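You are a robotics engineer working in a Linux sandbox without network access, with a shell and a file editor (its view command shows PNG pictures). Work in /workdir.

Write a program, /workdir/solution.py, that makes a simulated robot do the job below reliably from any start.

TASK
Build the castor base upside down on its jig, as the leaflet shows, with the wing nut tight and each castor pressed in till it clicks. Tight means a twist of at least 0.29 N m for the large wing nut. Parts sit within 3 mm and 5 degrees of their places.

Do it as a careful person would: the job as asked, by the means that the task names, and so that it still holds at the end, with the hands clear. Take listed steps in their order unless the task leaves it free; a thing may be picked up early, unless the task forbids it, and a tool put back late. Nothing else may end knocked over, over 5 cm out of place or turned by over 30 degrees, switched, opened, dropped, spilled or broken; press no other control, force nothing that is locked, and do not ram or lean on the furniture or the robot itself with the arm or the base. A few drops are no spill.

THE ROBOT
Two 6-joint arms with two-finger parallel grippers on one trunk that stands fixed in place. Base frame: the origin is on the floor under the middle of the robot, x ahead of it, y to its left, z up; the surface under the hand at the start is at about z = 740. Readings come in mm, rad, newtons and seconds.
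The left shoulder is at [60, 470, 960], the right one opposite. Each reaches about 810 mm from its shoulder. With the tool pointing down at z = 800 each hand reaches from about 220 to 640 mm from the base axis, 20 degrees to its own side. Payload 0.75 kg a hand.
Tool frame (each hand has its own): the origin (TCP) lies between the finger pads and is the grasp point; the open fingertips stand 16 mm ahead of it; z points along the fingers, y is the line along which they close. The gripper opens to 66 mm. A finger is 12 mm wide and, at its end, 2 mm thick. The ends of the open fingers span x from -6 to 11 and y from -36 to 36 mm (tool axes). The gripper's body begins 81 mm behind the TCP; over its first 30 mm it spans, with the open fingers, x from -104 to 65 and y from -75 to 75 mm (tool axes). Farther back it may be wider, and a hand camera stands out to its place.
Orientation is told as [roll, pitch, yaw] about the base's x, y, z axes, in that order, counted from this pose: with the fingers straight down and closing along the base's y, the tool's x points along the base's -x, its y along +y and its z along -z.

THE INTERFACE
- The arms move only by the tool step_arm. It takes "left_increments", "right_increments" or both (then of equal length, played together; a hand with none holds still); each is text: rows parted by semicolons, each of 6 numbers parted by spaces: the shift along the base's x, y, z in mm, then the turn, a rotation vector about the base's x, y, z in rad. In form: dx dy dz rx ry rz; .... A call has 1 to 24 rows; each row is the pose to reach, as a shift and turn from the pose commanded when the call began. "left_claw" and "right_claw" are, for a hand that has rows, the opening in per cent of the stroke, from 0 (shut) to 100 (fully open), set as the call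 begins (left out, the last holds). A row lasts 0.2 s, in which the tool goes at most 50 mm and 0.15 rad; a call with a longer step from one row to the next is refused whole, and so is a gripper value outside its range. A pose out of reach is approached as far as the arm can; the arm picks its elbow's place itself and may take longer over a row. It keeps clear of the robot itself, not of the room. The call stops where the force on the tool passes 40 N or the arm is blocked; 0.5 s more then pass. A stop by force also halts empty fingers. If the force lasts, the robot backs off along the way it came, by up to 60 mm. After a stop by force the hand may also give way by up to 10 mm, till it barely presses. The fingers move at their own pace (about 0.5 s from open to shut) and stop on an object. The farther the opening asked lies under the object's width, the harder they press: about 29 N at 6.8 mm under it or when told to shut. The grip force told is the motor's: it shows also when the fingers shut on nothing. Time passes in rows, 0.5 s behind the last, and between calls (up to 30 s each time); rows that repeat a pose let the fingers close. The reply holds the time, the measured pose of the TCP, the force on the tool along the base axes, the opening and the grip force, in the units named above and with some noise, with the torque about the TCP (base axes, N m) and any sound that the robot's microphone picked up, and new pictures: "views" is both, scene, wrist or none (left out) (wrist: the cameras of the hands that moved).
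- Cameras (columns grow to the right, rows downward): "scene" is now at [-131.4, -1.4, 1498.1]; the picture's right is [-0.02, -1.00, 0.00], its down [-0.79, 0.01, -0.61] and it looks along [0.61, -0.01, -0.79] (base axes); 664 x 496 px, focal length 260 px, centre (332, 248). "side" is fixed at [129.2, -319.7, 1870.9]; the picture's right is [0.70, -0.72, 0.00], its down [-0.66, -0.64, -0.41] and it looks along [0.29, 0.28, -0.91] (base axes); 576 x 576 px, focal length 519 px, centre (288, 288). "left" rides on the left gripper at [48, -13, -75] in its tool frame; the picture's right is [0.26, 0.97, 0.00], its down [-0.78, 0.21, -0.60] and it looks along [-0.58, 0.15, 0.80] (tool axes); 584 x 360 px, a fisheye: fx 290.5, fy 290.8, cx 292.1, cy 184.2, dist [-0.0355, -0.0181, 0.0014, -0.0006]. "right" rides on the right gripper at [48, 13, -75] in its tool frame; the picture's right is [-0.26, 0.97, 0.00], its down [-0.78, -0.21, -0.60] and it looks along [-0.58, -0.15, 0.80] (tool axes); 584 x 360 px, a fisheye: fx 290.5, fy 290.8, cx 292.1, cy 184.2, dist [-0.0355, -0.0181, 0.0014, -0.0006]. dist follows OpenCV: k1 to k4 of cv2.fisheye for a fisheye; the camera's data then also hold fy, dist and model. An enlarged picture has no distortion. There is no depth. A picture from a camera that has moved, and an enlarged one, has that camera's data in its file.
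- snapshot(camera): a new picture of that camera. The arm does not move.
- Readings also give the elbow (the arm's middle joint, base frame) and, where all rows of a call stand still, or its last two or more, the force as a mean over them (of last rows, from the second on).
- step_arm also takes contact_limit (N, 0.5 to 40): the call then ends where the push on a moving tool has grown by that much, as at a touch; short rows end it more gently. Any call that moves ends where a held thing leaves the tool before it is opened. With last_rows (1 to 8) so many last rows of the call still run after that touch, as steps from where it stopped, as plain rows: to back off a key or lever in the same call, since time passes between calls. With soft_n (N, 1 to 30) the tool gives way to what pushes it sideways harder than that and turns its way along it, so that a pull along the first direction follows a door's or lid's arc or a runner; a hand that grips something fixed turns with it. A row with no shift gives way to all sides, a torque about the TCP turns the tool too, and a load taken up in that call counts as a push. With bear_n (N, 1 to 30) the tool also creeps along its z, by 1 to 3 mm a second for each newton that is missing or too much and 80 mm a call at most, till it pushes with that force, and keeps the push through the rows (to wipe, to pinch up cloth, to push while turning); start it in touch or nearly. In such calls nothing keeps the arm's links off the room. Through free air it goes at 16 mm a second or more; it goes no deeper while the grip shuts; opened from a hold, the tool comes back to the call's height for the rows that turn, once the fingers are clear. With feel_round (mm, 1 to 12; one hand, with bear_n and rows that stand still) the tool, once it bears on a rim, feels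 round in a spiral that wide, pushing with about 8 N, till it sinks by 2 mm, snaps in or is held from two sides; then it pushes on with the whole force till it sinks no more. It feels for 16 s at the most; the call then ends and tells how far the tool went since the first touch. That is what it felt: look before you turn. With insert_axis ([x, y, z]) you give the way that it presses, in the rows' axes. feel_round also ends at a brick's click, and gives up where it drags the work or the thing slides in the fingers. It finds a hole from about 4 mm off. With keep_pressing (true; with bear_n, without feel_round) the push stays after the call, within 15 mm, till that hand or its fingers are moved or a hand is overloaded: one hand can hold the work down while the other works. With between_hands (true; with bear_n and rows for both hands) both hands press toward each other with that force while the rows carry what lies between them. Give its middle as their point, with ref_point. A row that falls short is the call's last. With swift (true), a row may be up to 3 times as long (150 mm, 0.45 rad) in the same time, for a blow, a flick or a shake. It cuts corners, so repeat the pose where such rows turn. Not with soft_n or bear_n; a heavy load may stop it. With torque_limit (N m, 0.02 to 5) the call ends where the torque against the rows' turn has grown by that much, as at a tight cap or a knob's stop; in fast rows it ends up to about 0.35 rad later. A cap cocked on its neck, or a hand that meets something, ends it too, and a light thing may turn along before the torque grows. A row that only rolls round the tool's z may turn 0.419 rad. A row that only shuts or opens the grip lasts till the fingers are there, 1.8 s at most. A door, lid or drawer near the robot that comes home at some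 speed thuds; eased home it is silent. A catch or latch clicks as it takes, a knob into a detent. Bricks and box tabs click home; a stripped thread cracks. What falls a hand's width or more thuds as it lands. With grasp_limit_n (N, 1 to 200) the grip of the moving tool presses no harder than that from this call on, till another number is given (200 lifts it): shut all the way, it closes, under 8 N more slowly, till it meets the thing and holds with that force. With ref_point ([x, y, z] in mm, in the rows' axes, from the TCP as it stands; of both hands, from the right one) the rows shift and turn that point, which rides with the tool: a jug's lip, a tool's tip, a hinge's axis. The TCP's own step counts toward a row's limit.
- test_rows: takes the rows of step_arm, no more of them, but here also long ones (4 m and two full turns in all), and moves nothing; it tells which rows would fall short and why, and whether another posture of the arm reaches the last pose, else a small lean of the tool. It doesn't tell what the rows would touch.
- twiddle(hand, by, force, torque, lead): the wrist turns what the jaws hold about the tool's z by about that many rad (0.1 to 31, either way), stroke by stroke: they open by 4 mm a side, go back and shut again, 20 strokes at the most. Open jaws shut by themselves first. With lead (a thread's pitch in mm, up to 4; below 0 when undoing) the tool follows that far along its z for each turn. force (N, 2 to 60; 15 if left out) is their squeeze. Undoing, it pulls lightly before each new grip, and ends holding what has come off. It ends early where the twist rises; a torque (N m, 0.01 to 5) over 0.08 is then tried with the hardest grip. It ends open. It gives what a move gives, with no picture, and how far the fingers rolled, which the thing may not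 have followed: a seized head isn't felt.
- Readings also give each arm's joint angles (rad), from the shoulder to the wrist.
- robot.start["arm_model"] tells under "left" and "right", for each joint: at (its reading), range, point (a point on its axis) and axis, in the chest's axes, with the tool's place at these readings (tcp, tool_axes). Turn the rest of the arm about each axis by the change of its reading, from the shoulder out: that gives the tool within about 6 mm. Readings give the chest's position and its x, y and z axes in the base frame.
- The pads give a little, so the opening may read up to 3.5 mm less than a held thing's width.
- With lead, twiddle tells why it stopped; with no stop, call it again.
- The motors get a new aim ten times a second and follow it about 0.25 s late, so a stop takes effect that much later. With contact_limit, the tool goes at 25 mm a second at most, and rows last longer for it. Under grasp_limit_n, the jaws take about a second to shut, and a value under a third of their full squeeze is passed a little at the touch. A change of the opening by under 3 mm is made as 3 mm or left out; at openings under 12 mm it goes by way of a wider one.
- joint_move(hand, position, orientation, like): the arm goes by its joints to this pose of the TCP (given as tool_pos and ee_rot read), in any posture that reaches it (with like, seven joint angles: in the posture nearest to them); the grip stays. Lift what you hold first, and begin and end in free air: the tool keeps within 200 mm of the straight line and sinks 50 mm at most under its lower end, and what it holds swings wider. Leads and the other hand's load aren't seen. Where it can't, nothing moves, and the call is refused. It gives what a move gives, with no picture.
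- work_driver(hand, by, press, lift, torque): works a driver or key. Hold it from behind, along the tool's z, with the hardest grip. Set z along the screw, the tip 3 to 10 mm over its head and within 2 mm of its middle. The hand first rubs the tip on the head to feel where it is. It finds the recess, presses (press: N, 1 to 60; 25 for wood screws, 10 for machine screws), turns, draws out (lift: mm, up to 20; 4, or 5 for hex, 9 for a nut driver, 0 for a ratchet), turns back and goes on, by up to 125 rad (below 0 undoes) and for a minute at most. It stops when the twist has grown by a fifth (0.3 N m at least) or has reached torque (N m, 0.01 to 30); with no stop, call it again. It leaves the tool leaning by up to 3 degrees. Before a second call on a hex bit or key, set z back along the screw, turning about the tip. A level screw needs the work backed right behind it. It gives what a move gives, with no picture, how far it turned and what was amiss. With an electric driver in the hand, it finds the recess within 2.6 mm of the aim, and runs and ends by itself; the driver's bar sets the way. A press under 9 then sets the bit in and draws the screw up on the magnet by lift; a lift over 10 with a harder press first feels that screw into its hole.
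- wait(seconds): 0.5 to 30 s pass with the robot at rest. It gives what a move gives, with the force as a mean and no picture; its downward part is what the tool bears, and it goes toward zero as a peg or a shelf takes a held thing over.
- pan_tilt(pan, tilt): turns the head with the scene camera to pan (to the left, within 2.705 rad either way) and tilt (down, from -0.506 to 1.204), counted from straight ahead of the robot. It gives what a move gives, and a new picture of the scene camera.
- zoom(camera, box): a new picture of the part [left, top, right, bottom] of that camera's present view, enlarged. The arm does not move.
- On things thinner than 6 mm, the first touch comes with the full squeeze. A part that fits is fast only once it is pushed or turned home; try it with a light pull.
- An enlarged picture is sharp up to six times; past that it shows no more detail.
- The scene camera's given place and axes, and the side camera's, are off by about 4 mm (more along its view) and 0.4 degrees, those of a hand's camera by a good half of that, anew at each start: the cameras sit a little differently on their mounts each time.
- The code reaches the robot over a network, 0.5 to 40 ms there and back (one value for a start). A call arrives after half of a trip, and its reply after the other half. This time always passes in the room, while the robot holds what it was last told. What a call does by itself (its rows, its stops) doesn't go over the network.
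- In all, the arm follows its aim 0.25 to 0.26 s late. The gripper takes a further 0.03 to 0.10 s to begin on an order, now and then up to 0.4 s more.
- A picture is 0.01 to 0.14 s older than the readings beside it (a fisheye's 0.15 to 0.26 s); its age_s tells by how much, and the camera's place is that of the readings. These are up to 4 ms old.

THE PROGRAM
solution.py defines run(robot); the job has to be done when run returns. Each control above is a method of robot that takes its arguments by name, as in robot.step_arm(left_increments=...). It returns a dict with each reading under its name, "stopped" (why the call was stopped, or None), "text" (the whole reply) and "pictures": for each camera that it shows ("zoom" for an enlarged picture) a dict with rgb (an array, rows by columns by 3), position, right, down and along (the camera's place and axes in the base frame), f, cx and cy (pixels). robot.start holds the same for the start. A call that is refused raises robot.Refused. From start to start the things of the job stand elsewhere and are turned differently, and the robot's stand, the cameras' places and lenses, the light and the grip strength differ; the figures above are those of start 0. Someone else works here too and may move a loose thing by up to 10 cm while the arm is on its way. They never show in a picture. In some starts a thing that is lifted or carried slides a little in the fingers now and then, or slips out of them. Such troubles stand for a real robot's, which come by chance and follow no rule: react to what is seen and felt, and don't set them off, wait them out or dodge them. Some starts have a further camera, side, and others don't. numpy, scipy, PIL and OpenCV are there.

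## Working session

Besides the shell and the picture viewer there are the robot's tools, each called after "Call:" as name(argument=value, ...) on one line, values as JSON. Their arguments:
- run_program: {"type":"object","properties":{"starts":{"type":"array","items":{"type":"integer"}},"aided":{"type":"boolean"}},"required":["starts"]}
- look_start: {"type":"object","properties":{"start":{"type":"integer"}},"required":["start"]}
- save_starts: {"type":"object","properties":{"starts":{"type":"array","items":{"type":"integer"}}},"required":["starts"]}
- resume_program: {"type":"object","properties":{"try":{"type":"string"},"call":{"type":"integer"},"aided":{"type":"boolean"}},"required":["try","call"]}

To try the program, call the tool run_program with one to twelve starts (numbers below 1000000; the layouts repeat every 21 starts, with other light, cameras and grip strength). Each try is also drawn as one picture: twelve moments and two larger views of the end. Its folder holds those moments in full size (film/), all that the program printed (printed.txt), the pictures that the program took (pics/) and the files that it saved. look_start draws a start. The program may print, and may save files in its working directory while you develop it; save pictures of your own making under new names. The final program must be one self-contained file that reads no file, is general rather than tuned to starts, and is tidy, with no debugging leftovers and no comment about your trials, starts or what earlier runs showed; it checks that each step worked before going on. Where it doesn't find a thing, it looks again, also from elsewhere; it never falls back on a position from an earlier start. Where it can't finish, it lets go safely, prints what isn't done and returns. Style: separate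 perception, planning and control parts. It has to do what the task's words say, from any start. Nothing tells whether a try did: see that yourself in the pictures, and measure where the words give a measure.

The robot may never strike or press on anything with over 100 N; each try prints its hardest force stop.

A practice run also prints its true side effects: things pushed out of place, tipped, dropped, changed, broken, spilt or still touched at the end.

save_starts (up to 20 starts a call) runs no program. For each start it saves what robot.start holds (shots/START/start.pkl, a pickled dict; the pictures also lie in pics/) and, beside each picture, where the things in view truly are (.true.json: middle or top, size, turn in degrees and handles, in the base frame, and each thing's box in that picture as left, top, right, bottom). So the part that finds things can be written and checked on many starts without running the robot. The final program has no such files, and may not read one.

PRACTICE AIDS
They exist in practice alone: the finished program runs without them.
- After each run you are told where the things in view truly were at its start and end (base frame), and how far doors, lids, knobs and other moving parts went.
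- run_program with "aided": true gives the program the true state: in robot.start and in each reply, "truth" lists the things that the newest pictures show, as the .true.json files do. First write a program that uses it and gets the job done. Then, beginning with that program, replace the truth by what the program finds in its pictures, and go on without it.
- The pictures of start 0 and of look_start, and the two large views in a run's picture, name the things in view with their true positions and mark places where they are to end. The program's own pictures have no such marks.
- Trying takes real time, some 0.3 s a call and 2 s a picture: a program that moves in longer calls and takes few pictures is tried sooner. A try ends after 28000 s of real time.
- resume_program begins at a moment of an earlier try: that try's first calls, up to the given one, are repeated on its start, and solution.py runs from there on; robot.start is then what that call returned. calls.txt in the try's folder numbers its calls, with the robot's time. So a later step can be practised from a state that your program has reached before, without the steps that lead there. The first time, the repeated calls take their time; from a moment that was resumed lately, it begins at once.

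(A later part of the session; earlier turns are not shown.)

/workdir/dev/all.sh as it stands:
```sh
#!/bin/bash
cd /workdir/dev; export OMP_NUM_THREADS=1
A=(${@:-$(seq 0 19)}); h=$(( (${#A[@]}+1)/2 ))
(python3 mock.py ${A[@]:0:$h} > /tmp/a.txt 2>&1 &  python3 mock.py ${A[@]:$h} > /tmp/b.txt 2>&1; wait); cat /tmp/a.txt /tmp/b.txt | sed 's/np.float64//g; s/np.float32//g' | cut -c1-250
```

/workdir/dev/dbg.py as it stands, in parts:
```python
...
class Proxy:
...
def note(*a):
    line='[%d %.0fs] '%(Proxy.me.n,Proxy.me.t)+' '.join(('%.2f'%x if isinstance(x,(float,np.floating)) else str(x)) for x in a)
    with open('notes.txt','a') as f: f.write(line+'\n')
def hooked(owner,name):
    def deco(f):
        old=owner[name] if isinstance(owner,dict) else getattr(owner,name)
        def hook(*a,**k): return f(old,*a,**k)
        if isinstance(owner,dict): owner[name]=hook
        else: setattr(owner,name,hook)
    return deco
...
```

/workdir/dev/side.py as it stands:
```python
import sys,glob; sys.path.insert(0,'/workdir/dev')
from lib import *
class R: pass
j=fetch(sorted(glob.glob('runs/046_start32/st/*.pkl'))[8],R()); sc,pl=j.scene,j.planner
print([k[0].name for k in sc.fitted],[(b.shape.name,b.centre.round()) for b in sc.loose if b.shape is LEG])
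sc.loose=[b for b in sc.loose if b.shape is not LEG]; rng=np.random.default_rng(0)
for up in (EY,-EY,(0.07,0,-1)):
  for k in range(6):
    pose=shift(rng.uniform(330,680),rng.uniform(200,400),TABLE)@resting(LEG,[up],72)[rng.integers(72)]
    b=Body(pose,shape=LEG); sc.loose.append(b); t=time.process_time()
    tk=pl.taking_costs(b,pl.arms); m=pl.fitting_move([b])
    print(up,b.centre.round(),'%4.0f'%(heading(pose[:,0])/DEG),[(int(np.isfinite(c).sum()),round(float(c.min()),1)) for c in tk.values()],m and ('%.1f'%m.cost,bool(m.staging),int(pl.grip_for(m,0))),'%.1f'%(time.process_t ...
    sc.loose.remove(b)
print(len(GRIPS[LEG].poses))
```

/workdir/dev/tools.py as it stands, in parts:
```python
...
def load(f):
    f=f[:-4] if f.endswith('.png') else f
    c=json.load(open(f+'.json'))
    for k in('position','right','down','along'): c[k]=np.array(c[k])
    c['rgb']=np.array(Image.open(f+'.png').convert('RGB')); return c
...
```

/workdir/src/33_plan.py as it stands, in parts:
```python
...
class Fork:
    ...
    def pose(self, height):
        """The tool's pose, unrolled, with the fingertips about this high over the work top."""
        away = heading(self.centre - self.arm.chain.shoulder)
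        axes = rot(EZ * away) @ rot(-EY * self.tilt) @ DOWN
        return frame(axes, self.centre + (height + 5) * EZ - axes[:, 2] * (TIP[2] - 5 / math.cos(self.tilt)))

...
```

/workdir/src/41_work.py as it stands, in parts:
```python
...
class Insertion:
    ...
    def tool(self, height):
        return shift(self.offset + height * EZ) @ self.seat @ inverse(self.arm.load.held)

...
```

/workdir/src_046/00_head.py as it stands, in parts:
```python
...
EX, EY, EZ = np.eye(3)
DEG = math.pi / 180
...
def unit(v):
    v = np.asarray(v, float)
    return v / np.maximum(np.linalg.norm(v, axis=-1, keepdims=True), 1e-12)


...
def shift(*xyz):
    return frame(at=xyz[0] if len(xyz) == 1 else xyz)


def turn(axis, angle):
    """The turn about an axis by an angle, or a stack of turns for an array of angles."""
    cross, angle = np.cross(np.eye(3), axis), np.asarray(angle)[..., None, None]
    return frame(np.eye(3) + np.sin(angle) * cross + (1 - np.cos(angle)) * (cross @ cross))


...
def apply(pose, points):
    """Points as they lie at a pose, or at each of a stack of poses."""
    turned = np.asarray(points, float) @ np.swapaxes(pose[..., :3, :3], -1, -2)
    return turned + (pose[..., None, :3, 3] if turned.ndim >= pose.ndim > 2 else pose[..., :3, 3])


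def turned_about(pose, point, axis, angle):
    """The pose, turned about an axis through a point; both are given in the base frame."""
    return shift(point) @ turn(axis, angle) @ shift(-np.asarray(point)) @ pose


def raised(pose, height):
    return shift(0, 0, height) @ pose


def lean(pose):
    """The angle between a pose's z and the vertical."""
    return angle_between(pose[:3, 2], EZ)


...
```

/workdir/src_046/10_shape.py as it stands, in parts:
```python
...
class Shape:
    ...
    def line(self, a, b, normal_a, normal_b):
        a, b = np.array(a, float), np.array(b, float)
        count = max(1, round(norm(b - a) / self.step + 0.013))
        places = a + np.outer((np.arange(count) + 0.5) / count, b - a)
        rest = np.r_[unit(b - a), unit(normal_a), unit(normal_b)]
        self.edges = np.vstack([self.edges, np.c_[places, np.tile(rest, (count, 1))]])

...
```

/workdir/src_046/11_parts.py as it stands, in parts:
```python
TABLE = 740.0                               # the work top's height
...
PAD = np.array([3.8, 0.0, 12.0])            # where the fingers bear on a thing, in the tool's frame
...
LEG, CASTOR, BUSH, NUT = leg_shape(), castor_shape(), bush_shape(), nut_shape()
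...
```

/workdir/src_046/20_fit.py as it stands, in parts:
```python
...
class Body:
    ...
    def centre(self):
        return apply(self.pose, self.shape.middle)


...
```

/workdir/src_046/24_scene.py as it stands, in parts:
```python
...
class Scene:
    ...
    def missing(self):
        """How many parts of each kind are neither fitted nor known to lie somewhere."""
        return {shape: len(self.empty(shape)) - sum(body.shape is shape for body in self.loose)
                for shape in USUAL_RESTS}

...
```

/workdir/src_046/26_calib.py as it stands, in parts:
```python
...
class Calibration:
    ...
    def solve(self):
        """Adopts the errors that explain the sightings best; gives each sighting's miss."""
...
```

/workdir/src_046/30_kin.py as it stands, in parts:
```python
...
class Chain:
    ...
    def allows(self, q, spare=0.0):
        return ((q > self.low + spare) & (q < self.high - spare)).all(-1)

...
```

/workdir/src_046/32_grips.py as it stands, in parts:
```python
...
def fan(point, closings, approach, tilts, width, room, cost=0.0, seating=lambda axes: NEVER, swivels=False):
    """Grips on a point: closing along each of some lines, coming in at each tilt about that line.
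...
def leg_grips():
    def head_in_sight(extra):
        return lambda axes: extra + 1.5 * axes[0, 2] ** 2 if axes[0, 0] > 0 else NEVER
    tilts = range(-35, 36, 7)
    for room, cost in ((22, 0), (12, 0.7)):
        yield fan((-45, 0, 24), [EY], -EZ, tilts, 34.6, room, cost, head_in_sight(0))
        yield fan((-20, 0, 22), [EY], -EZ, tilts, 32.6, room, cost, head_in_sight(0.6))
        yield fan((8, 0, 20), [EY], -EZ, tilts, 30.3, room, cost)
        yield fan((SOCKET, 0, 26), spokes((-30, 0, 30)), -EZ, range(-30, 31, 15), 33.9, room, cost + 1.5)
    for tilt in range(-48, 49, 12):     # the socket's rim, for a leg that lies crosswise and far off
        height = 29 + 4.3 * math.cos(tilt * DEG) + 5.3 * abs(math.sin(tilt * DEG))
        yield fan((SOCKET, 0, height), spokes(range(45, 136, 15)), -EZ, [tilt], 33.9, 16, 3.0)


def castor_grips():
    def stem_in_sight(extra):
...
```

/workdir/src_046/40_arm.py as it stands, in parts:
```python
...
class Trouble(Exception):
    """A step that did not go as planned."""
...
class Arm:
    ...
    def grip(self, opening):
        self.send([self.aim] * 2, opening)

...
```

```bash
cd /workdir; python3 - <<'E'
import sys,re; sys.path.insert(0,'/workdir/dev'); from sub import sub
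sub('32_grips.py',('''[tilt], 33.9, 16, 3.0)
''','''[tilt], 33.9, 16, 3.0)
    for side in (1, -1):                # a leg that has fallen on its side
        yield fan((-10, side * 4, 17.3), [EZ], -side * EY, range(-45, 46, 15), 34.6, 20, 1.0)
'''))
E
OMP_NUM_THREADS=1 python3 dev/side.py | head -13
cat > dev/exp_drop.py <<'E'
DROPS=[0]; RNG=np.random.default_rng(int(time.time()*1000)%100000)
@hooked(Worker,'lift')
def _(old,w,arm):
    old(w,arm)
    if arm.load.shape is LEG and DROPS[0]<3 and not any(b.shape is LEG and lean(b.pose)>.5 for b in w.scene.loose) and lean(arm.load.tool@arm.load.held)<.3 and not w.scene.fitted.get('x'):
        DROPS[0]+=1; leg=arm.pose@arm.load.held
        arm.line(raised(arm.pose,RNG.uniform(25,60)))
        if DROPS[0]==2:
            for s in (60,-60,50,-50):
                g=turned_about(arm.pose,apply(arm.pose,PAD),leg[:3,0],np.array([s*DEG]))[0]
                if arm.chain.allows(arm.chain.solve(g),.05) and abs(arm.chain.solve(g)-arm.q).max()<1.7: arm.line(g); break
            arm.grip(66)
        else:
            way=unit((w.scene.centre-arm.pose[:3,3])*[1,1,0])
            arm.line(shift(way*90+EZ*10)@arm.pose@turn(EZ,RNG.uniform(-.4,.4)),pace=40,opening=66)
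        note('DROPPED',DROPS[0]); arm.load=None; w.planner.hints.append(arm.pose[:3,3]*[1,1,0]+TABLE*EZ); raise Trouble('dropped on purpose')
@hooked(Worker,'survey')
def _(old,w):
    old(w); note('LEGS',[(b.centre.round().tolist(),b.pose[2,:3].round(1).tolist()) for b in w.scene.loose if b.shape is LEG and lean(b.pose)>.1])
UNTIL=lambda j:Proxy.me.n>400 or (DROPS[0]>=3 and j.surveyed and not any(b.shape is LEG and lean(b.pose)>.3 for b in j.scene.loose) and not j.scene.missing()[LEG])
E
dev/mk.sh "$(cat dev/exp_drop.py)" "Job.TROUBLES=10"
```

```text
['leg', 'leg'] [('leg', array([396.,  82., 762.])), ('leg', array([697., 269., 762.])), ('leg', array([483., 288., 761.]))]
[0. 1. 0.] [572. 261. 758.]  110 [(8, 1.1), (0, inf)] ('17.2', True, 325) 1.3
[0. 1. 0.] [339. 343. 758.]   10 [(17, 1.0), (0, inf)] ('9.0', True, 294) 1.2
[0. 1. 0.] [644. 302. 758.]  -15 [(2, 1.1), (0, inf)] ('17.2', True, 327) 1.3
[0. 1. 0.] [501. 391. 758.] -100 [(17, 1.0), (0, inf)] ('10.2', True, 294) 1.3
[0. 1. 0.] [628. 216. 758.]  140 [(5, 1.4), (0, inf)] ('17.7', True, 321) 1.2
[0. 1. 0.] [325. 334. 758.]  -55 [(10, 1.0), (0, inf)] ('9.1', True, 308) 1.2
[-0. -1. -0.] [390. 393. 758.]    5 [(17, 1.0), (0, inf)] ('9.2', True, 215) 1.2
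[-0. -1. -0.] [438. 265. 758.] -170 [(18, 1.0), (0, inf)] ('8.9', True, 197) 1.2
[-0. -1. -0.] [340. 245. 758.]    0 [(18, 1.0), (0, inf)] ('9.3', True, 200) 1.2
[-0. -1. -0.] [574. 313. 758.] -120 [(12, 1.0), (0, inf)] ('16.9', True, 338) 1.2
[-0. -1. -0.] [484. 405. 758.]  -75 [(14, 1.0), (0, inf)] ('16.9', True, 339) 1.2
[-0. -1. -0.] [573. 350. 758.]  -10 [(5, 1.0), (0, inf)] ('10.3', True, 197) 1.4
built
```

```bash
cd /workdir; cat dev/exp_drop.py; tail -5 solution.py; wc -l src/*.py; ls runs | tail -8
```

```text
DROPS=[0]; RNG=np.random.default_rng(int(time.time()*1000)%100000)
@hooked(Worker,'lift')
def _(old,w,arm):
    old(w,arm)
    if arm.load.shape is LEG and DROPS[0]<3 and not any(b.shape is LEG and lean(b.pose)>.5 for b in w.scene.loose) and lean(arm.load.tool@arm.load.held)<.3 and not w.scene.fitted.get('x'):
        DROPS[0]+=1; leg=arm.pose@arm.load.held
        arm.line(raised(arm.pose,RNG.uniform(25,60)))
        if DROPS[0]==2:
            for s in (60,-60,50,-50):
                g=turned_about(arm.pose,apply(arm.pose,PAD),leg[:3,0],np.array([s*DEG]))[0]
                if arm.chain.allows(arm.chain.solve(g),.05) and abs(arm.chain.solve(g)-arm.q).max()<1.7: arm.line(g); break
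            arm.grip(66)
        else:
            way=unit((w.scene.centre-arm.pose[:3,3])*[1,1,0])
            arm.line(shift(way*90+EZ*10)@arm.pose@turn(EZ,RNG.uniform(-.4,.4)),pace=40,opening=66)
        note('DROPPED',DROPS[0]); arm.load=None; w.planner.hints.append(arm.pose[:3,3]*[1,1,0]+TABLE*EZ); raise Trouble('dropped on purpose')
@hooked(Worker,'survey')
def _(old,w):
    old(w); note('LEGS',[(b.centre.round().tolist(),b.pose[2,:3].round(1).tolist()) for b in w.scene.loose if b.shape is LEG and lean(b.pose)>.1])
UNTIL=lambda j:Proxy.me.n>400 or (DROPS[0]>=3 and j.surveyed and not any(b.shape is LEG and lean(b.pose)>.3 for b in j.scene.loose) and not j.scene.missing()[LEG])
@hooked(Worker,'survey')
def _(old,w):
    old(w); note('LEGS',[(b.centre.round().tolist(),b.pose[2,:3].round(1).tolist()) for b in w.scene.loose if b.shape is LEG and lean(b.pose)>.1])
UNTIL=lambda j:Proxy.me.n>400 or (DROPS[0]>=3 and j.surveyed and not any(b.shape is LEG and lean(b.pose)>.3 for b in j.scene.loose) and not j.scene.missing()[LEG])
Job.TROUBLES=10
   125 src/00_head.py
   130 src/10_shape.py
   236 src/11_parts.py
    36 src/12_fittings.py
   217 src/20_fit.py
    49 src/21_relief.py
   151 src/22_search.py
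   254 src/23_survey.py
   127 src/24_scene.py
   272 src/25_observer.py
    86 src/26_calib.py
   114 src/30_kin.py
   146 src/31_space.py
   107 src/32_grips.py
   298 src/33_plan.py
   288 src/40_arm.py
   536 src/41_work.py
   151 src/90_job.py
  3323 total
042_start27
043_start27
044_start27
045_start27
046_start29
046_start30
046_start32
046_start48
```

Call:
run_program(starts=[12,14,15,16], aided=true)

```text
start 12: the program ran to its end; ended at 194 s after 182 calls; force stops 0; side effects: none; picture: runs/047_start12/film.png
truly, at the start (base frame, mm): stool leg middle [321.0, 208.0, 760.0], turned 93.0 degrees; castor bush middle [442.0, -213.0, 764.0], turned -161.0 degrees; stool leg middle [381.0, 272.0, 760.0], turned 93.0 degrees; castor bush middle [400.0, -585.0, 752.0], turned 61.0 degrees; stool leg middle [438.0, 250.0, 760.0], turned 90.0 degrees; castor bush middle [476.0, -346.0, 752.0], turned 150.0 degrees; stool leg middle [515.0, 275.0, 760.0], turned -96.0 degrees; castor bush middle [620.0, -136.0, 764.0], turned 93.0 degrees; stool leg middle [688.0, 281.0, 760.0], turned -147.0 degrees; castor bush middle [356.0, -269.0, 752.0], turned 21.0 degrees; clamp disc middle [665.0, -350.0, 748.0], turned -90.0 degrees; clamp washer middle [330.0, -350.0, 763.0], turned -90.0 degrees; stool castor middle [459.0, -474.0, 751.0], turned -169.0 degrees; stool castor middle [573.0, -353.0, 761.0], turned -86.0 degrees; stool castor middle [638.0, -578.0, 761.0], turned -126.0 degrees; stool castor middle [394.0, -350.0, 761.0], turned -64.0 degrees
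truly, at the end (base frame, mm): stool leg middle [324.0, 205.0, 760.0], turned 93.0 degrees; castor bush middle [544.0, -602.0, 752.0], turned 25.0 degrees; stool leg middle [381.0, 272.0, 760.0], turned 93.0 degrees; castor bush middle [400.0, -585.0, 752.0], turned 61.0 degrees; stool leg middle [438.0, 250.0, 760.0], turned 90.0 degrees; castor bush middle [476.0, -346.0, 752.0], turned 150.0 degrees; stool leg middle [512.0, 282.0, 760.0], turned -91.0 degrees; castor bush middle [468.0, -599.0, 752.0], turned 174.0 degrees; stool leg middle [688.0, 281.0, 760.0], turned -147.0 degrees; castor bush middle [356.0, -269.0, 752.0], turned 21.0 degrees; clamp disc middle [665.0, -350.0, 748.0], turned -90.0 degrees; clamp washer middle [330.0, -350.0, 763.0], turned -90.0 degrees; stool castor middle [459.0, -474.0, 751.0], turned -169.0 degrees; stool castor middle [573.0, -353.0, 761.0], turned -86.0 degrees; stool castor middle [638.0, -578.0, 761.0], turned -126.0 degrees; stool castor middle [394.0, -350.0, 761.0], turned -64.0 degrees
Trying again: dropped on purpose.
Trying again: dropped on purpose.
Trying again: dropped on purpose.

start 14: the program ran to its end; ended at 208 s after 192 calls; force stops 0; side effects: none; picture: runs/047_start14/film.png
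truly, at the start (base frame, mm): stool leg middle [381.0, 132.0, 760.0], turned 6.0 degrees; castor bush middle [365.0, -60.0, 764.0], turned -174.0 degrees; stool leg middle [345.0, 299.0, 760.0], turned 106.0 degrees; castor bush middle [399.0, -353.0, 752.0], turned 137.0 degrees; stool leg middle [432.0, 298.0, 760.0], turned 87.0 degrees; castor bush middle [498.0, -204.0, 764.0], turned 36.0 degrees; stool leg middle [499.0, 294.0, 760.0], turned 88.0 degrees; castor bush middle [288.0, -401.0, 750.0], turned -100.0 degrees; stool leg middle [674.0, 299.0, 760.0], turned -150.0 degrees; castor bush middle [275.0, -468.0, 752.0], turned 58.0 degrees; clamp disc middle [668.0, -410.0, 748.0], turned -75.0 degrees; clamp washer middle [330.0, -350.0, 763.0], turned -90.0 degrees; stool castor middle [368.0, -284.0, 761.0], turned 4.0 degrees; stool castor middle [563.0, -392.0, 761.0], turned 172.0 degrees; stool castor middle [494.0, -330.0, 761.0], turned -62.0 degrees; stool castor middle [779.0, -562.0, 763.0], turned -45.0 degrees
truly, at the end (base frame, mm): stool leg middle [378.0, 138.0, 760.0], turned 31.0 degrees; castor bush middle [558.0, -600.0, 752.0], turned -104.0 degrees; stool leg middle [345.0, 299.0, 760.0], turned 106.0 degrees; castor bush middle [399.0, -353.0, 752.0], turned 137.0 degrees; stool leg middle [426.0, 294.0, 760.0], turned 94.0 degrees; castor bush middle [488.0, -616.0, 750.0], turned -47.0 degrees; stool leg middle [497.0, 286.0, 760.0], turned 79.0 degrees; castor bush middle [288.0, -401.0, 750.0], turned -100.0 degrees; stool leg middle [674.0, 299.0, 760.0], turned -150.0 degrees; castor bush middle [275.0, -468.0, 752.0], turned 58.0 degrees; clamp disc middle [668.0, -410.0, 748.0], turned -75.0 degrees; clamp washer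 middle [330.0, -350.0, 763.0], turned -90.0 degrees; stool castor middle [368.0, -284.0, 761.0], turned 4.0 degrees; stool castor middle [563.0, -392.0, 761.0], turned 172.0 degrees; stool castor middle [494.0, -330.0, 761.0], turned -62.0 degrees; stool castor middle [779.0, -562.0, 763.0], turned -45.0 degrees
Trying again: the right arm stopped: stopped in row 18 (right hand): the held thing left the tool; the commanded pose is now the measured one.
Trying again: dropped on purpose.
Trying again: dropped on purpose.
Trying again: dropped on purpose.

start 15: the program ran to its end; ended at 425 s after 370 calls; force stops 0; side effects: none; picture: runs/047_start15/film.png
truly, at the start (base frame, mm): stool leg middle [341.0, 237.0, 760.0], turned 28.0 degrees; castor bush middle [267.0, -207.0, 752.0], turned -6.0 degrees; stool leg middle [679.0, 289.0, 760.0], turned 102.0 degrees; castor bush middle [486.0, 108.0, 764.0], turned 17.0 degrees; stool leg middle [429.0, 424.0, 760.0], turned 93.0 degrees; castor bush middle [312.0, -491.0, 752.0], turned -47.0 degrees; stool leg middle [310.0, 498.0, 760.0], turned 79.0 degrees; castor bush middle [576.0, -87.0, 764.0], turned 68.0 degrees; stool leg middle [556.0, 347.0, 760.0], turned -78.0 degrees; castor bush middle [460.0, -364.0, 752.0], turned -34.0 degrees; clamp disc middle [656.0, -201.0, 748.0], turned -80.0 degrees; clamp washer middle [330.0, -250.0, 763.0], turned -90.0 degrees; stool castor middle [288.0, -109.0, 761.0], turned -37.0 degrees; stool castor middle [689.0, -428.0, 761.0], turned 122.0 degrees; stool castor middle [582.0, -220.0, 761.0], turned -88.0 degrees; stool castor middle [690.0, -357.0, 761.0], turned 130.0 degrees
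truly, at the end (base frame, mm): stool leg middle [492.0, 382.0, 760.0], turned -160.0 degrees; castor bush middle [267.0, -207.0, 752.0], turned -6.0 degrees; stool leg middle [679.0, 289.0, 760.0], turned 102.0 degrees; castor bush middle [589.0, 508.0, 752.0], turned 73.0 degrees; stool leg middle [622.0, 17.0, 782.0], turned 1.0 degrees; castor bush middle [312.0, -491.0, 752.0], turned -47.0 degrees; stool leg middle [545.0, -100.0, 782.0], turned -68.0 degrees; castor bush middle [410.0, -242.0, 752.0], turned 162.0 degrees; stool leg middle [402.0, -60.0, 782.0], turned -143.0 degrees; castor bush middle [460.0, -364.0, 752.0], turned -34.0 degrees; clamp disc middle [656.0, -201.0, 748.0], turned -80.0 degrees; clamp washer middle [330.0, -250.0, 763.0], turned -90.0 degrees; stool castor middle [288.0, -109.0, 761.0], turned -37.0 degrees; stool castor middle [689.0, -428.0, 761.0], turned 122.0 degrees; stool castor middle [582.0, -220.0, 761.0], turned -88.0 degrees; stool castor middle [690.0, -357.0, 761.0], turned 130.0 degrees
Trying again: dropped on purpose.
Trying again: dropped on purpose.
Trying again: dropped on purpose.

start 16: the program ran to its end; ended at 269 s after 231 calls; force stops 0; side effects: none; picture: runs/047_start16/film.png
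truly, at the start (base frame, mm): stool leg middle [312.0, 422.0, 760.0], turned 100.0 degrees; castor bush middle [459.0, -182.0, 764.0], turned 56.0 degrees; stool leg middle [383.0, 312.0, 760.0], turned -90.0 degrees; castor bush middle [576.0, -537.0, 752.0], turned 102.0 degrees; stool leg middle [444.0, 342.0, 760.0], turned 92.0 degrees; castor bush middle [372.0, -59.0, 764.0], turned 139.0 degrees; stool leg middle [504.0, 363.0, 760.0], turned 87.0 degrees; castor bush middle [557.0, -153.0, 764.0], turned 140.0 degrees; stool leg middle [670.0, 282.0, 760.0], turned 73.0 degrees; castor bush middle [637.0, -244.0, 752.0], turned 46.0 degrees; clamp disc middle [678.0, -375.0, 748.0], turned 143.0 degrees; clamp washer middle [330.0, -300.0, 763.0], turned -90.0 degrees; stool castor middle [299.0, -206.0, 761.0], turned 58.0 degrees; stool castor middle [291.0, -343.0, 761.0], turned -33.0 degrees; stool castor middle [420.0, -303.0, 761.0], turned -17.0 degrees; stool castor middle [631.0, -390.0, 751.0], turned -106.0 degrees
truly, at the end (base frame, mm): stool leg middle [312.0, 422.0, 760.0], turned 100.0 degrees; castor bush middle [455.0, -554.0, 752.0], turned -124.0 degrees; stool leg middle [386.0, 313.0, 760.0], turned -85.0 degrees; castor bush middle [576.0, -537.0, 752.0], turned 102.0 degrees; stool leg middle [444.0, 342.0, 760.0], turned 92.0 degrees; castor bush middle [328.0, 185.0, 752.0], turned -50.0 degrees; stool leg middle [500.0, 363.0, 760.0], turned 87.0 degrees; castor bush middle [553.0, -296.0, 752.0], turned 55.0 degrees; stool leg middle [670.0, 282.0, 760.0], turned 73.0 degrees; castor bush middle [637.0, -244.0, 752.0], turned 46.0 degrees; clamp disc middle [678.0, -375.0, 748.0], turned 143.0 degrees; clamp washer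 middle [330.0, -300.0, 763.0], turned -90.0 degrees; stool castor middle [299.0, -206.0, 761.0], turned 58.0 degrees; stool castor middle [291.0, -343.0, 761.0], turned -33.0 degrees; stool castor middle [420.0, -303.0, 761.0], turned -17.0 degrees; stool castor middle [631.0, -390.0, 751.0], turned -106.0 degrees
Trying again: dropped on purpose.
Trying again: dropped on purpose.
Trying again: dropped on purpose.
```

```bash
cd /workdir; for s in 12 14 15 16; do echo == $s; grep -a "DROPPED\|LEGS\|TROUBLE\|MOVE\|FITTED\|STOP" runs/047_start$s/notes.txt | cut -c1-220; done
```

```text
== 12
[55 53s] LEGS []
[55 53s] MOVE right bush [ 624.9 -134.7  763.6] cost 4.5 staging
[74 93s] MOVE right bush [ 446.8 -211.5  763.2] cost 4.0 staging
[94 122s] MOVE left leg [518.3 278.4 760.8] cost 0.6 
[109 139s] DROPPED 1
[109 139s] TROUBLE Trouble dropped on purpose ['fit_one', 'carry_out', '_', 'carry_out', '_']
[125 145s] LEGS []
[125 145s] MOVE left leg [517.8 282.2 760.7] cost 1.0 
[138 163s] DROPPED 2
[138 163s] TROUBLE Trouble dropped on purpose ['fit_one', 'carry_out', '_', 'carry_out', '_']
[154 169s] LEGS []
[154 169s] MOVE left leg [323.1 210.8 762. ] cost 2.0 
[168 189s] DROPPED 3
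[168 189s] TROUBLE Trouble dropped on purpose ['fit_one', 'carry_out', '_', 'carry_out', '_']
[182 194s] LEGS []
== 14
[55 53s] LEGS []
[55 53s] MOVE right bush [ 492.4 -209.9  763.5] cost 4.0 staging
[66 87s] STOP stopped in row 18 (right hand): the held thing left the tool; the commanded pose is now the measured one
[66 87s] TROUBLE Stopped the right arm stopped: stopped in row 18 (right hand): the held thing left the tool; the commanded pose is now the measured one ['fit_one', 'clear', 'carry_out', '_', 'carry_out', 'put_down', 'tr
[81 91s] LEGS []
[81 91s] MOVE right bush [359.7 -63.4 763.8] cost 4.0 staging
[101 123s] MOVE left leg [377.2 129.  761.9] cost 0.6 
[118 147s] DROPPED 1
[118 147s] TROUBLE Trouble dropped on purpose ['fit_one', 'carry_out', '_', 'carry_out', '_']
[135 155s] LEGS []
[135 155s] MOVE left leg [431.2 293.7 761.3] cost 0.7 
[147 175s] DROPPED 2
[147 175s] TROUBLE Trouble dropped on purpose ['fit_one', 'carry_out', '_', 'carry_out', '_']
[164 182s] LEGS []
[164 182s] MOVE left leg [499.1 289.5 760.6] cost 0.7 
[178 202s] DROPPED 3
[178 202s] TROUBLE Trouble dropped on purpose ['fit_one', 'carry_out', '_', 'carry_out', '_']
[192 208s] LEGS []
== 15
[57 59s] LEGS []
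[57 59s] MOVE right bush [583.5 -82.7 763.3] cost 4.4 staging
[63 82s] TROUBLE Mislaid the bush is not where it was ['fit_one', 'clear', 'carry_out', '_', 'carry_out', 'sight']
[77 87s] LEGS []
[77 87s] MOVE left bush [491.3 113.  763.5] cost 4.0 staging
[97 117s] MOVE right bush [594.1 -26.8 763. ] cost 5.5 staging
[122 150s] MOVE left leg [558.  352.1 762.2] cost 0.0 
[137 169s] DROPPED 1
[137 169s] TROUBLE Trouble dropped on purpose ['fit_one', 'carry_out', '_', 'carry_out', '_']
[153 175s] LEGS []
[153 175s] MOVE left leg [343.6 240.3 761.7] cost 0.0 
[168 198s] DROPPED 2
[168 198s] TROUBLE Trouble dropped on purpose ['fit_one', 'carry_out', '_', 'carry_out', '_']
[185 207s] LEGS [([344.0, 222.0, 758.0], [0.0, 1.0, -0.0])]
[185 207s] MOVE left leg [430.8 428.2 761. ] cost 0.1 
[216 244s] FITTED leg 1
[224 254s] MOVE left leg [310.8 502.2 761.2] cost 0.4 
[259 291s] FITTED leg 0
[270 311s] MOVE left leg [559.6 352.2 762.5] cost 0.6 
[314 357s] FITTED leg 4
[325 376s] MOVE left leg [344.  222.2 758.2] cost 8.1 staging
[346 408s] MOVE left leg [494.1 385.7 759.8] cost 0.0 
[354 420s] DROPPED 3
[354 420s] TROUBLE Trouble dropped on purpose ['fit_one', 'carry_out', '_', 'carry_out', '_']
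[370 425s] LEGS []
== 16
[57 61s] LEGS []
[57 61s] MOVE right bush [ 454.8 -180.9  763.6] cost 4.0 staging
[77 105s] MOVE right bush [ 553.1 -151.3  763.4] cost 4.3 staging
[84 120s] TROUBLE Mislaid the bush is not where it was ['fit_one', 'clear', 'carry_out', '_', 'carry_out', 'sight']
[98 125s] LEGS []
[98 125s] MOVE left bush [367.2 -57.9 763.4] cost 4.2 staging
[122 163s] MOVE right bush [ 469.3 -127.1  763.5] cost 4.2 staging
[147 196s] MOVE left leg [497.7 365.8 760.7] cost 0.9 
[161 214s] DROPPED 1
[161 214s] TROUBLE Trouble dropped on purpose ['fit_one', 'carry_out', '_', 'carry_out', '_']
[177 221s] LEGS []
[177 221s] MOVE left leg [497.1 364.9 760.9] cost 1.1 
[190 241s] DROPPED 2
[190 241s] TROUBLE Trouble dropped on purpose ['fit_one', 'carry_out', '_', 'carry_out', '_']
[206 248s] LEGS []
[206 248s] MOVE left leg [375.5 314.3 761.5] cost 1.6 
[217 265s] DROPPED 3
[217 265s] TROUBLE Trouble dropped on purpose ['fit_one', 'carry_out', '_', 'carry_out', '_']
[231 268s] LEGS []
```

```bash
cd /workdir; cat src/00_head.py src/90_job.py
```

```text
"""Builds the five-legged castor base upside down on its jig, in the leaflet's order.

Parts of the program: geometry, part models, perception, planning, control and the job itself.
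Lengths are in mm and angles in rad; a pose is a 4 x 4 matrix in the robot's base frame.
"""
import contextlib
import dataclasses
import functools
import itertools
import math

import cv2
import numpy as np
from scipy.spatial import ConvexHull, KDTree
from scipy.spatial.transform import Rotation

# ======================================================================================
# Geometry
# ======================================================================================

EX, EY, EZ = np.eye(3)
DEG = math.pi / 180
GRAVITY = 9.81e-3                       # N m for each kg on a lever of 1 mm
DOWN = np.diag([-1.0, 1.0, -1.0])       # the tool's axes with the fingers straight down


def unit(v):
    v = np.asarray(v, float)
    return v / np.maximum(np.linalg.norm(v, axis=-1, keepdims=True), 1e-12)


def norm(v):
    return float(np.linalg.norm(v))


def wrap(angle):
    return (angle + math.pi) % (2 * math.pi) - math.pi


def rot(vector):
    """The rotation matrix of a rotation vector."""
    return cv2.Rodrigues(np.array(vector, float))[0]


def rotvec(matrix):
    return Rotation.from_matrix(matrix[:3, :3]).as_rotvec()


def frame(rotation=np.eye(3), at=(0, 0, 0)):
    """A pose, or a stack of poses for a stack of rotations or places."""
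    pose = np.zeros(np.broadcast_shapes(np.shape(rotation)[:-2], np.shape(at)[:-1]) + (4, 4))
    pose[..., :3, :3], pose[..., :3, 3], pose[..., 3, 3] = rotation, at, 1
    return pose


def shift(*xyz):
    return frame(at=xyz[0] if len(xyz) == 1 else xyz)


def turn(axis, angle):
    """The turn about an axis by an angle, or a stack of turns for an array of angles."""
    cross, angle = np.cross(np.eye(3), axis), np.asarray(angle)[..., None, None]
    return frame(np.eye(3) + np.sin(angle) * cross + (1 - np.cos(angle)) * (cross @ cross))


def inverse(pose):
    axes = np.swapaxes(pose[..., :3, :3], -1, -2)
    return frame(axes, -(axes @ pose[..., :3, 3:])[..., 0])


def apply(pose, points):
    """Points as they lie at a pose, or at each of a stack of poses."""
    turned = np.asarray(points, float) @ np.swapaxes(pose[..., :3, :3], -1, -2)
    return turned + (pose[..., None, :3, 3] if turned.ndim >= pose.ndim > 2 else pose[..., :3, 3])


def turned_about(pose, point, axis, angle):
    """The pose, turned about an axis through a point; both are given in the base frame."""
    return shift(point) @ turn(axis, angle) @ shift(-np.asarray(point)) @ pose


def raised(pose, height):
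    return shift(0, 0, height) @ pose


def lean(pose):
    """The angle between a pose's z and the vertical."""
    return angle_between(pose[:3, 2], EZ)


def heading(vector):
    return math.atan2(vector[1], vector[0])


def angle_between(a, b):
    return math.acos(float(np.clip(unit(a) @ unit(b), -1, 1)))


def swing(a, b):
    """The smallest rotation that takes direction a to direction b."""
    return rot(unit(np.cross(a, b)) * angle_between(a, b))


def twist(step):
    """The pose that a shift and a rotation vector (six numbers) stand for."""
    return frame(rot(step[3:]), step[:3])


def untwist(pose):
    return np.r_[pose[:3, 3], rotvec(pose)]


def difference(goal, pose):
    """The shift and rotation vector, along the base's axes, from pose to goal."""
    return np.r_[goal[:3, 3] - pose[:3, 3], rotvec(goal[:3, :3] @ pose[:3, :3].T)]


def stepped(pose, step):
    """The pose after a shift and a turn about its origin, both along the base's axes."""
    return frame(rot(step[3:]) @ pose[:3, :3], pose[:3, 3] + step[:3])


def blend(a, b, share):
    return stepped(a, difference(b, a) * share)



# ======================================================================================
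# The job
# ======================================================================================

class Job:
    """Works through the leaflet, one checked step at a time."""

    STEPS, TROUBLES = 120, 20       # after so many the job is given up

    def __init__(self, rig):
        self.rig = rig
        for arm in rig.arms:
            arm.sync()
            arm.follow([arm.chain.solve(park_pose(arm.chain))], arm.STROKE)
        hub = find_hub(rig.head_view()) or find_hub(rig.head_view())
        if hub is None:
            raise Trouble("the hub on its jig is not to be seen")
        self.worker = Worker(rig, Scene(hub))
        self.worker.calibrate()
        self.scene, self.planner = self.worker.scene, self.worker.planner
        self.scene.start()
        self.surveyed = None        # the stage in which the head last looked over the work top
        self.steps = self.troubles = self.searches = 0
        self.returns = 0            # the pushes so far to turn the hub back as it stood
        self.upset = False

    def run(self):
        while self.steps < self.STEPS and self.troubles < self.TROUBLES:
            self.steps += 1
            try:
                if not self.step():
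                    return
            except Replan:
                continue
            except Mislaid as mislaid:
                self.planner.hints.append(mislaid.body.centre)
                self.surveyed = None
            except Trouble as trouble:
                print(f"Trying again: {trouble}.")
                self.troubles, self.upset, self.surveyed = self.troubles + 1, True, None

    def step(self):
        """Does the next thing that is to be done; tells whether there was any."""
        scene, worker = self.scene, self.worker
        shape = scene.next_shape()
        stage = {BUSH: "bushes", CASTOR: "castors", None: "end"}.get(shape, "base")
        if self.upset:
            worker.recover()
            self.upset = False
        elif (NUT, 0) in scene.fitted and not scene.tight and self.surveyed:
            worker.tighten()
        elif self.surveyed != stage:
            worker.survey()
            self.surveyed = stage
        elif shape is not None:
            return self.fit_one(shape)
        elif abs(scene.turned) > 2.5 * DEG and self.returns < 8:
            self.returns += 1
            self.turn_hub(-scene.turned)
        else:
            worker.park()
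            return False
        return True

    def fit_one(self, shape):
        """Takes a step toward fitting one part of a kind; tells whether there is hope of finding one."""
        scene, planner = self.scene, self.planner
        bodies = self.find(shape)
        if not bodies:
            scene.phantoms, self.surveyed, self.searches = [], None, self.searches + 1
            return self.searches < 3
        sitting = [body for body in scene.riders() if body.shape is shape]
        blocking = scene.in_the_way() if shape is LEG else []
        others = [body for body in blocking if body not in bodies]
        if sitting and (move := planner.fitting_move(sitting)):
            self.surveyed = None        # taking it out may disturb what lies under it
            self.worker.carry_out(move)
        elif others:
            self.clear(others[0])
        elif angle := planner.hub_turn(bodies):
            self.turn_hub(angle)
        else:
            bodies = blocking or bodies
            self.carry_out(planner.fitting_move(bodies) or self.uncover(bodies), bodies)
        return True

    def uncover(self, bodies):
        """Turns the legs out of the way to one of some parts; gives a move that takes it, or None."""
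        choice = self.planner.freeing_turn(bodies)
        if choice is None:
            return None
        body, angle = choice
        self.worker.turn_hub(angle)
        return self.planner.fitting_move([body]) or self.planner.clearing_move(body)

    def find(self, shape):
        """The loose parts of a kind. If none is known, the hands' cameras search the work top."""
        for point in self.planner.search_points():
            if any(body.shape is shape for body in self.scene.loose):
                break
            self.worker.inspect(point, shape)
        return [body for body in self.scene.loose if body.shape is shape]

    def turn_hub(self, angle):
        blocking = [body for body in self.scene.in_the_way() if body not in self.scene.riders()]
        if blocking:
            self.clear(blocking[0])
        else:
            self.worker.turn_hub(angle)

    def clear(self, body):
        self.carry_out(self.planner.clearing_move(body) or self.planner.freeing_move([body]), [body])

    def carry_out(self, move, bodies):
        """Makes a move. If there is none for some parts, they are to be found and measured anew."""
        if move is None:
            for body in bodies:
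                self.scene.forget(body)
                self.planner.hints.append(body.centre)
            raise Trouble(f"no way was found to take the {bodies[0].shape.name}")
        self.worker.carry_out(move)

    def undone(self):
        """What is still to do, in words."""
        counts = {shape.name: len(self.scene.empty(shape)) for shape in FITTINGS}
        return ([f"{count} x {name} not fitted" for name, count in counts.items() if count]
                + ["wing nut not tight"] * (not self.scene.tight))

    def stand_down(self):
        """Leaves the hands empty and clear of the work."""
        for attempt in range(4):
            with contextlib.suppress(Trouble):
                for arm in self.rig.arms:
                    if arm.load and attempt >= 2:
                        self.worker.put_back(arm)
                self.worker.recover()
                self.worker.park()
                return


def run(robot):
    try:
        job = Job(Rig(robot))
    except Trouble as trouble:
        print(f"Nothing is built: {trouble}.")
        return
    job.run()
    job.stand_down()
    print("Not done: " + "; ".join(job.undone()) + "." if job.undone() else "The castor base is built.")
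```

```bash
cd /workdir; cp -r src src_047; dev/all.sh 0 1 3 7 10 11 2>&1 | tail -20
```

```text
0 ok t 865 cpu 35 calls 545 pics 125 stage 5 turns 8 tuck 0 {'bush': 1.05, 'leg': 0.95, 'cast': 0.99, 'clam': 1.16, 'wash': 0.83, 'wing': 1.14}
1 ok t 864 cpu 40 calls 556 pics 129 stage 7 turns 6 tuck 0 {'bush': 0.93, 'leg': 0.76, 'cast': 1.06, 'clam': 1.2, 'wash': 0.94, 'wing': 1.17}
3 ok t 915 cpu 30 calls 569 pics 128 stage 6 turns 8 tuck 2 {'cast': 1.59, 'leg': 0.93, 'clam': 1.16, 'wash': 0.82, 'wing': 1.05, 'bush': 0.73}
7 ok t 811 cpu 28 calls 512 pics 120 stage 4 turns 6 tuck 0 {'bush': 0.97, 'leg': 0.91, 'cast': 1.18, 'clam': 1.29, 'wash': 0.94, 'wing': 1.17}
10 ok t 852 cpu 30 calls 527 pics 123 stage 5 turns 6 tuck 0 {'bush': 0.64, 'leg': 0.93, 'clam': 1.24, 'wash': 1.0, 'wing': 1.06, 'cast': 1.04}
11 ok t 983 cpu 44 calls 618 pics 138 stage 10 turns 6 tuck 1 {'bush': 0.87, 'leg': 0.94, 'cast': 1.01, 'clam': 1.51, 'wash': 1.12, 'wing': 1.02}
```

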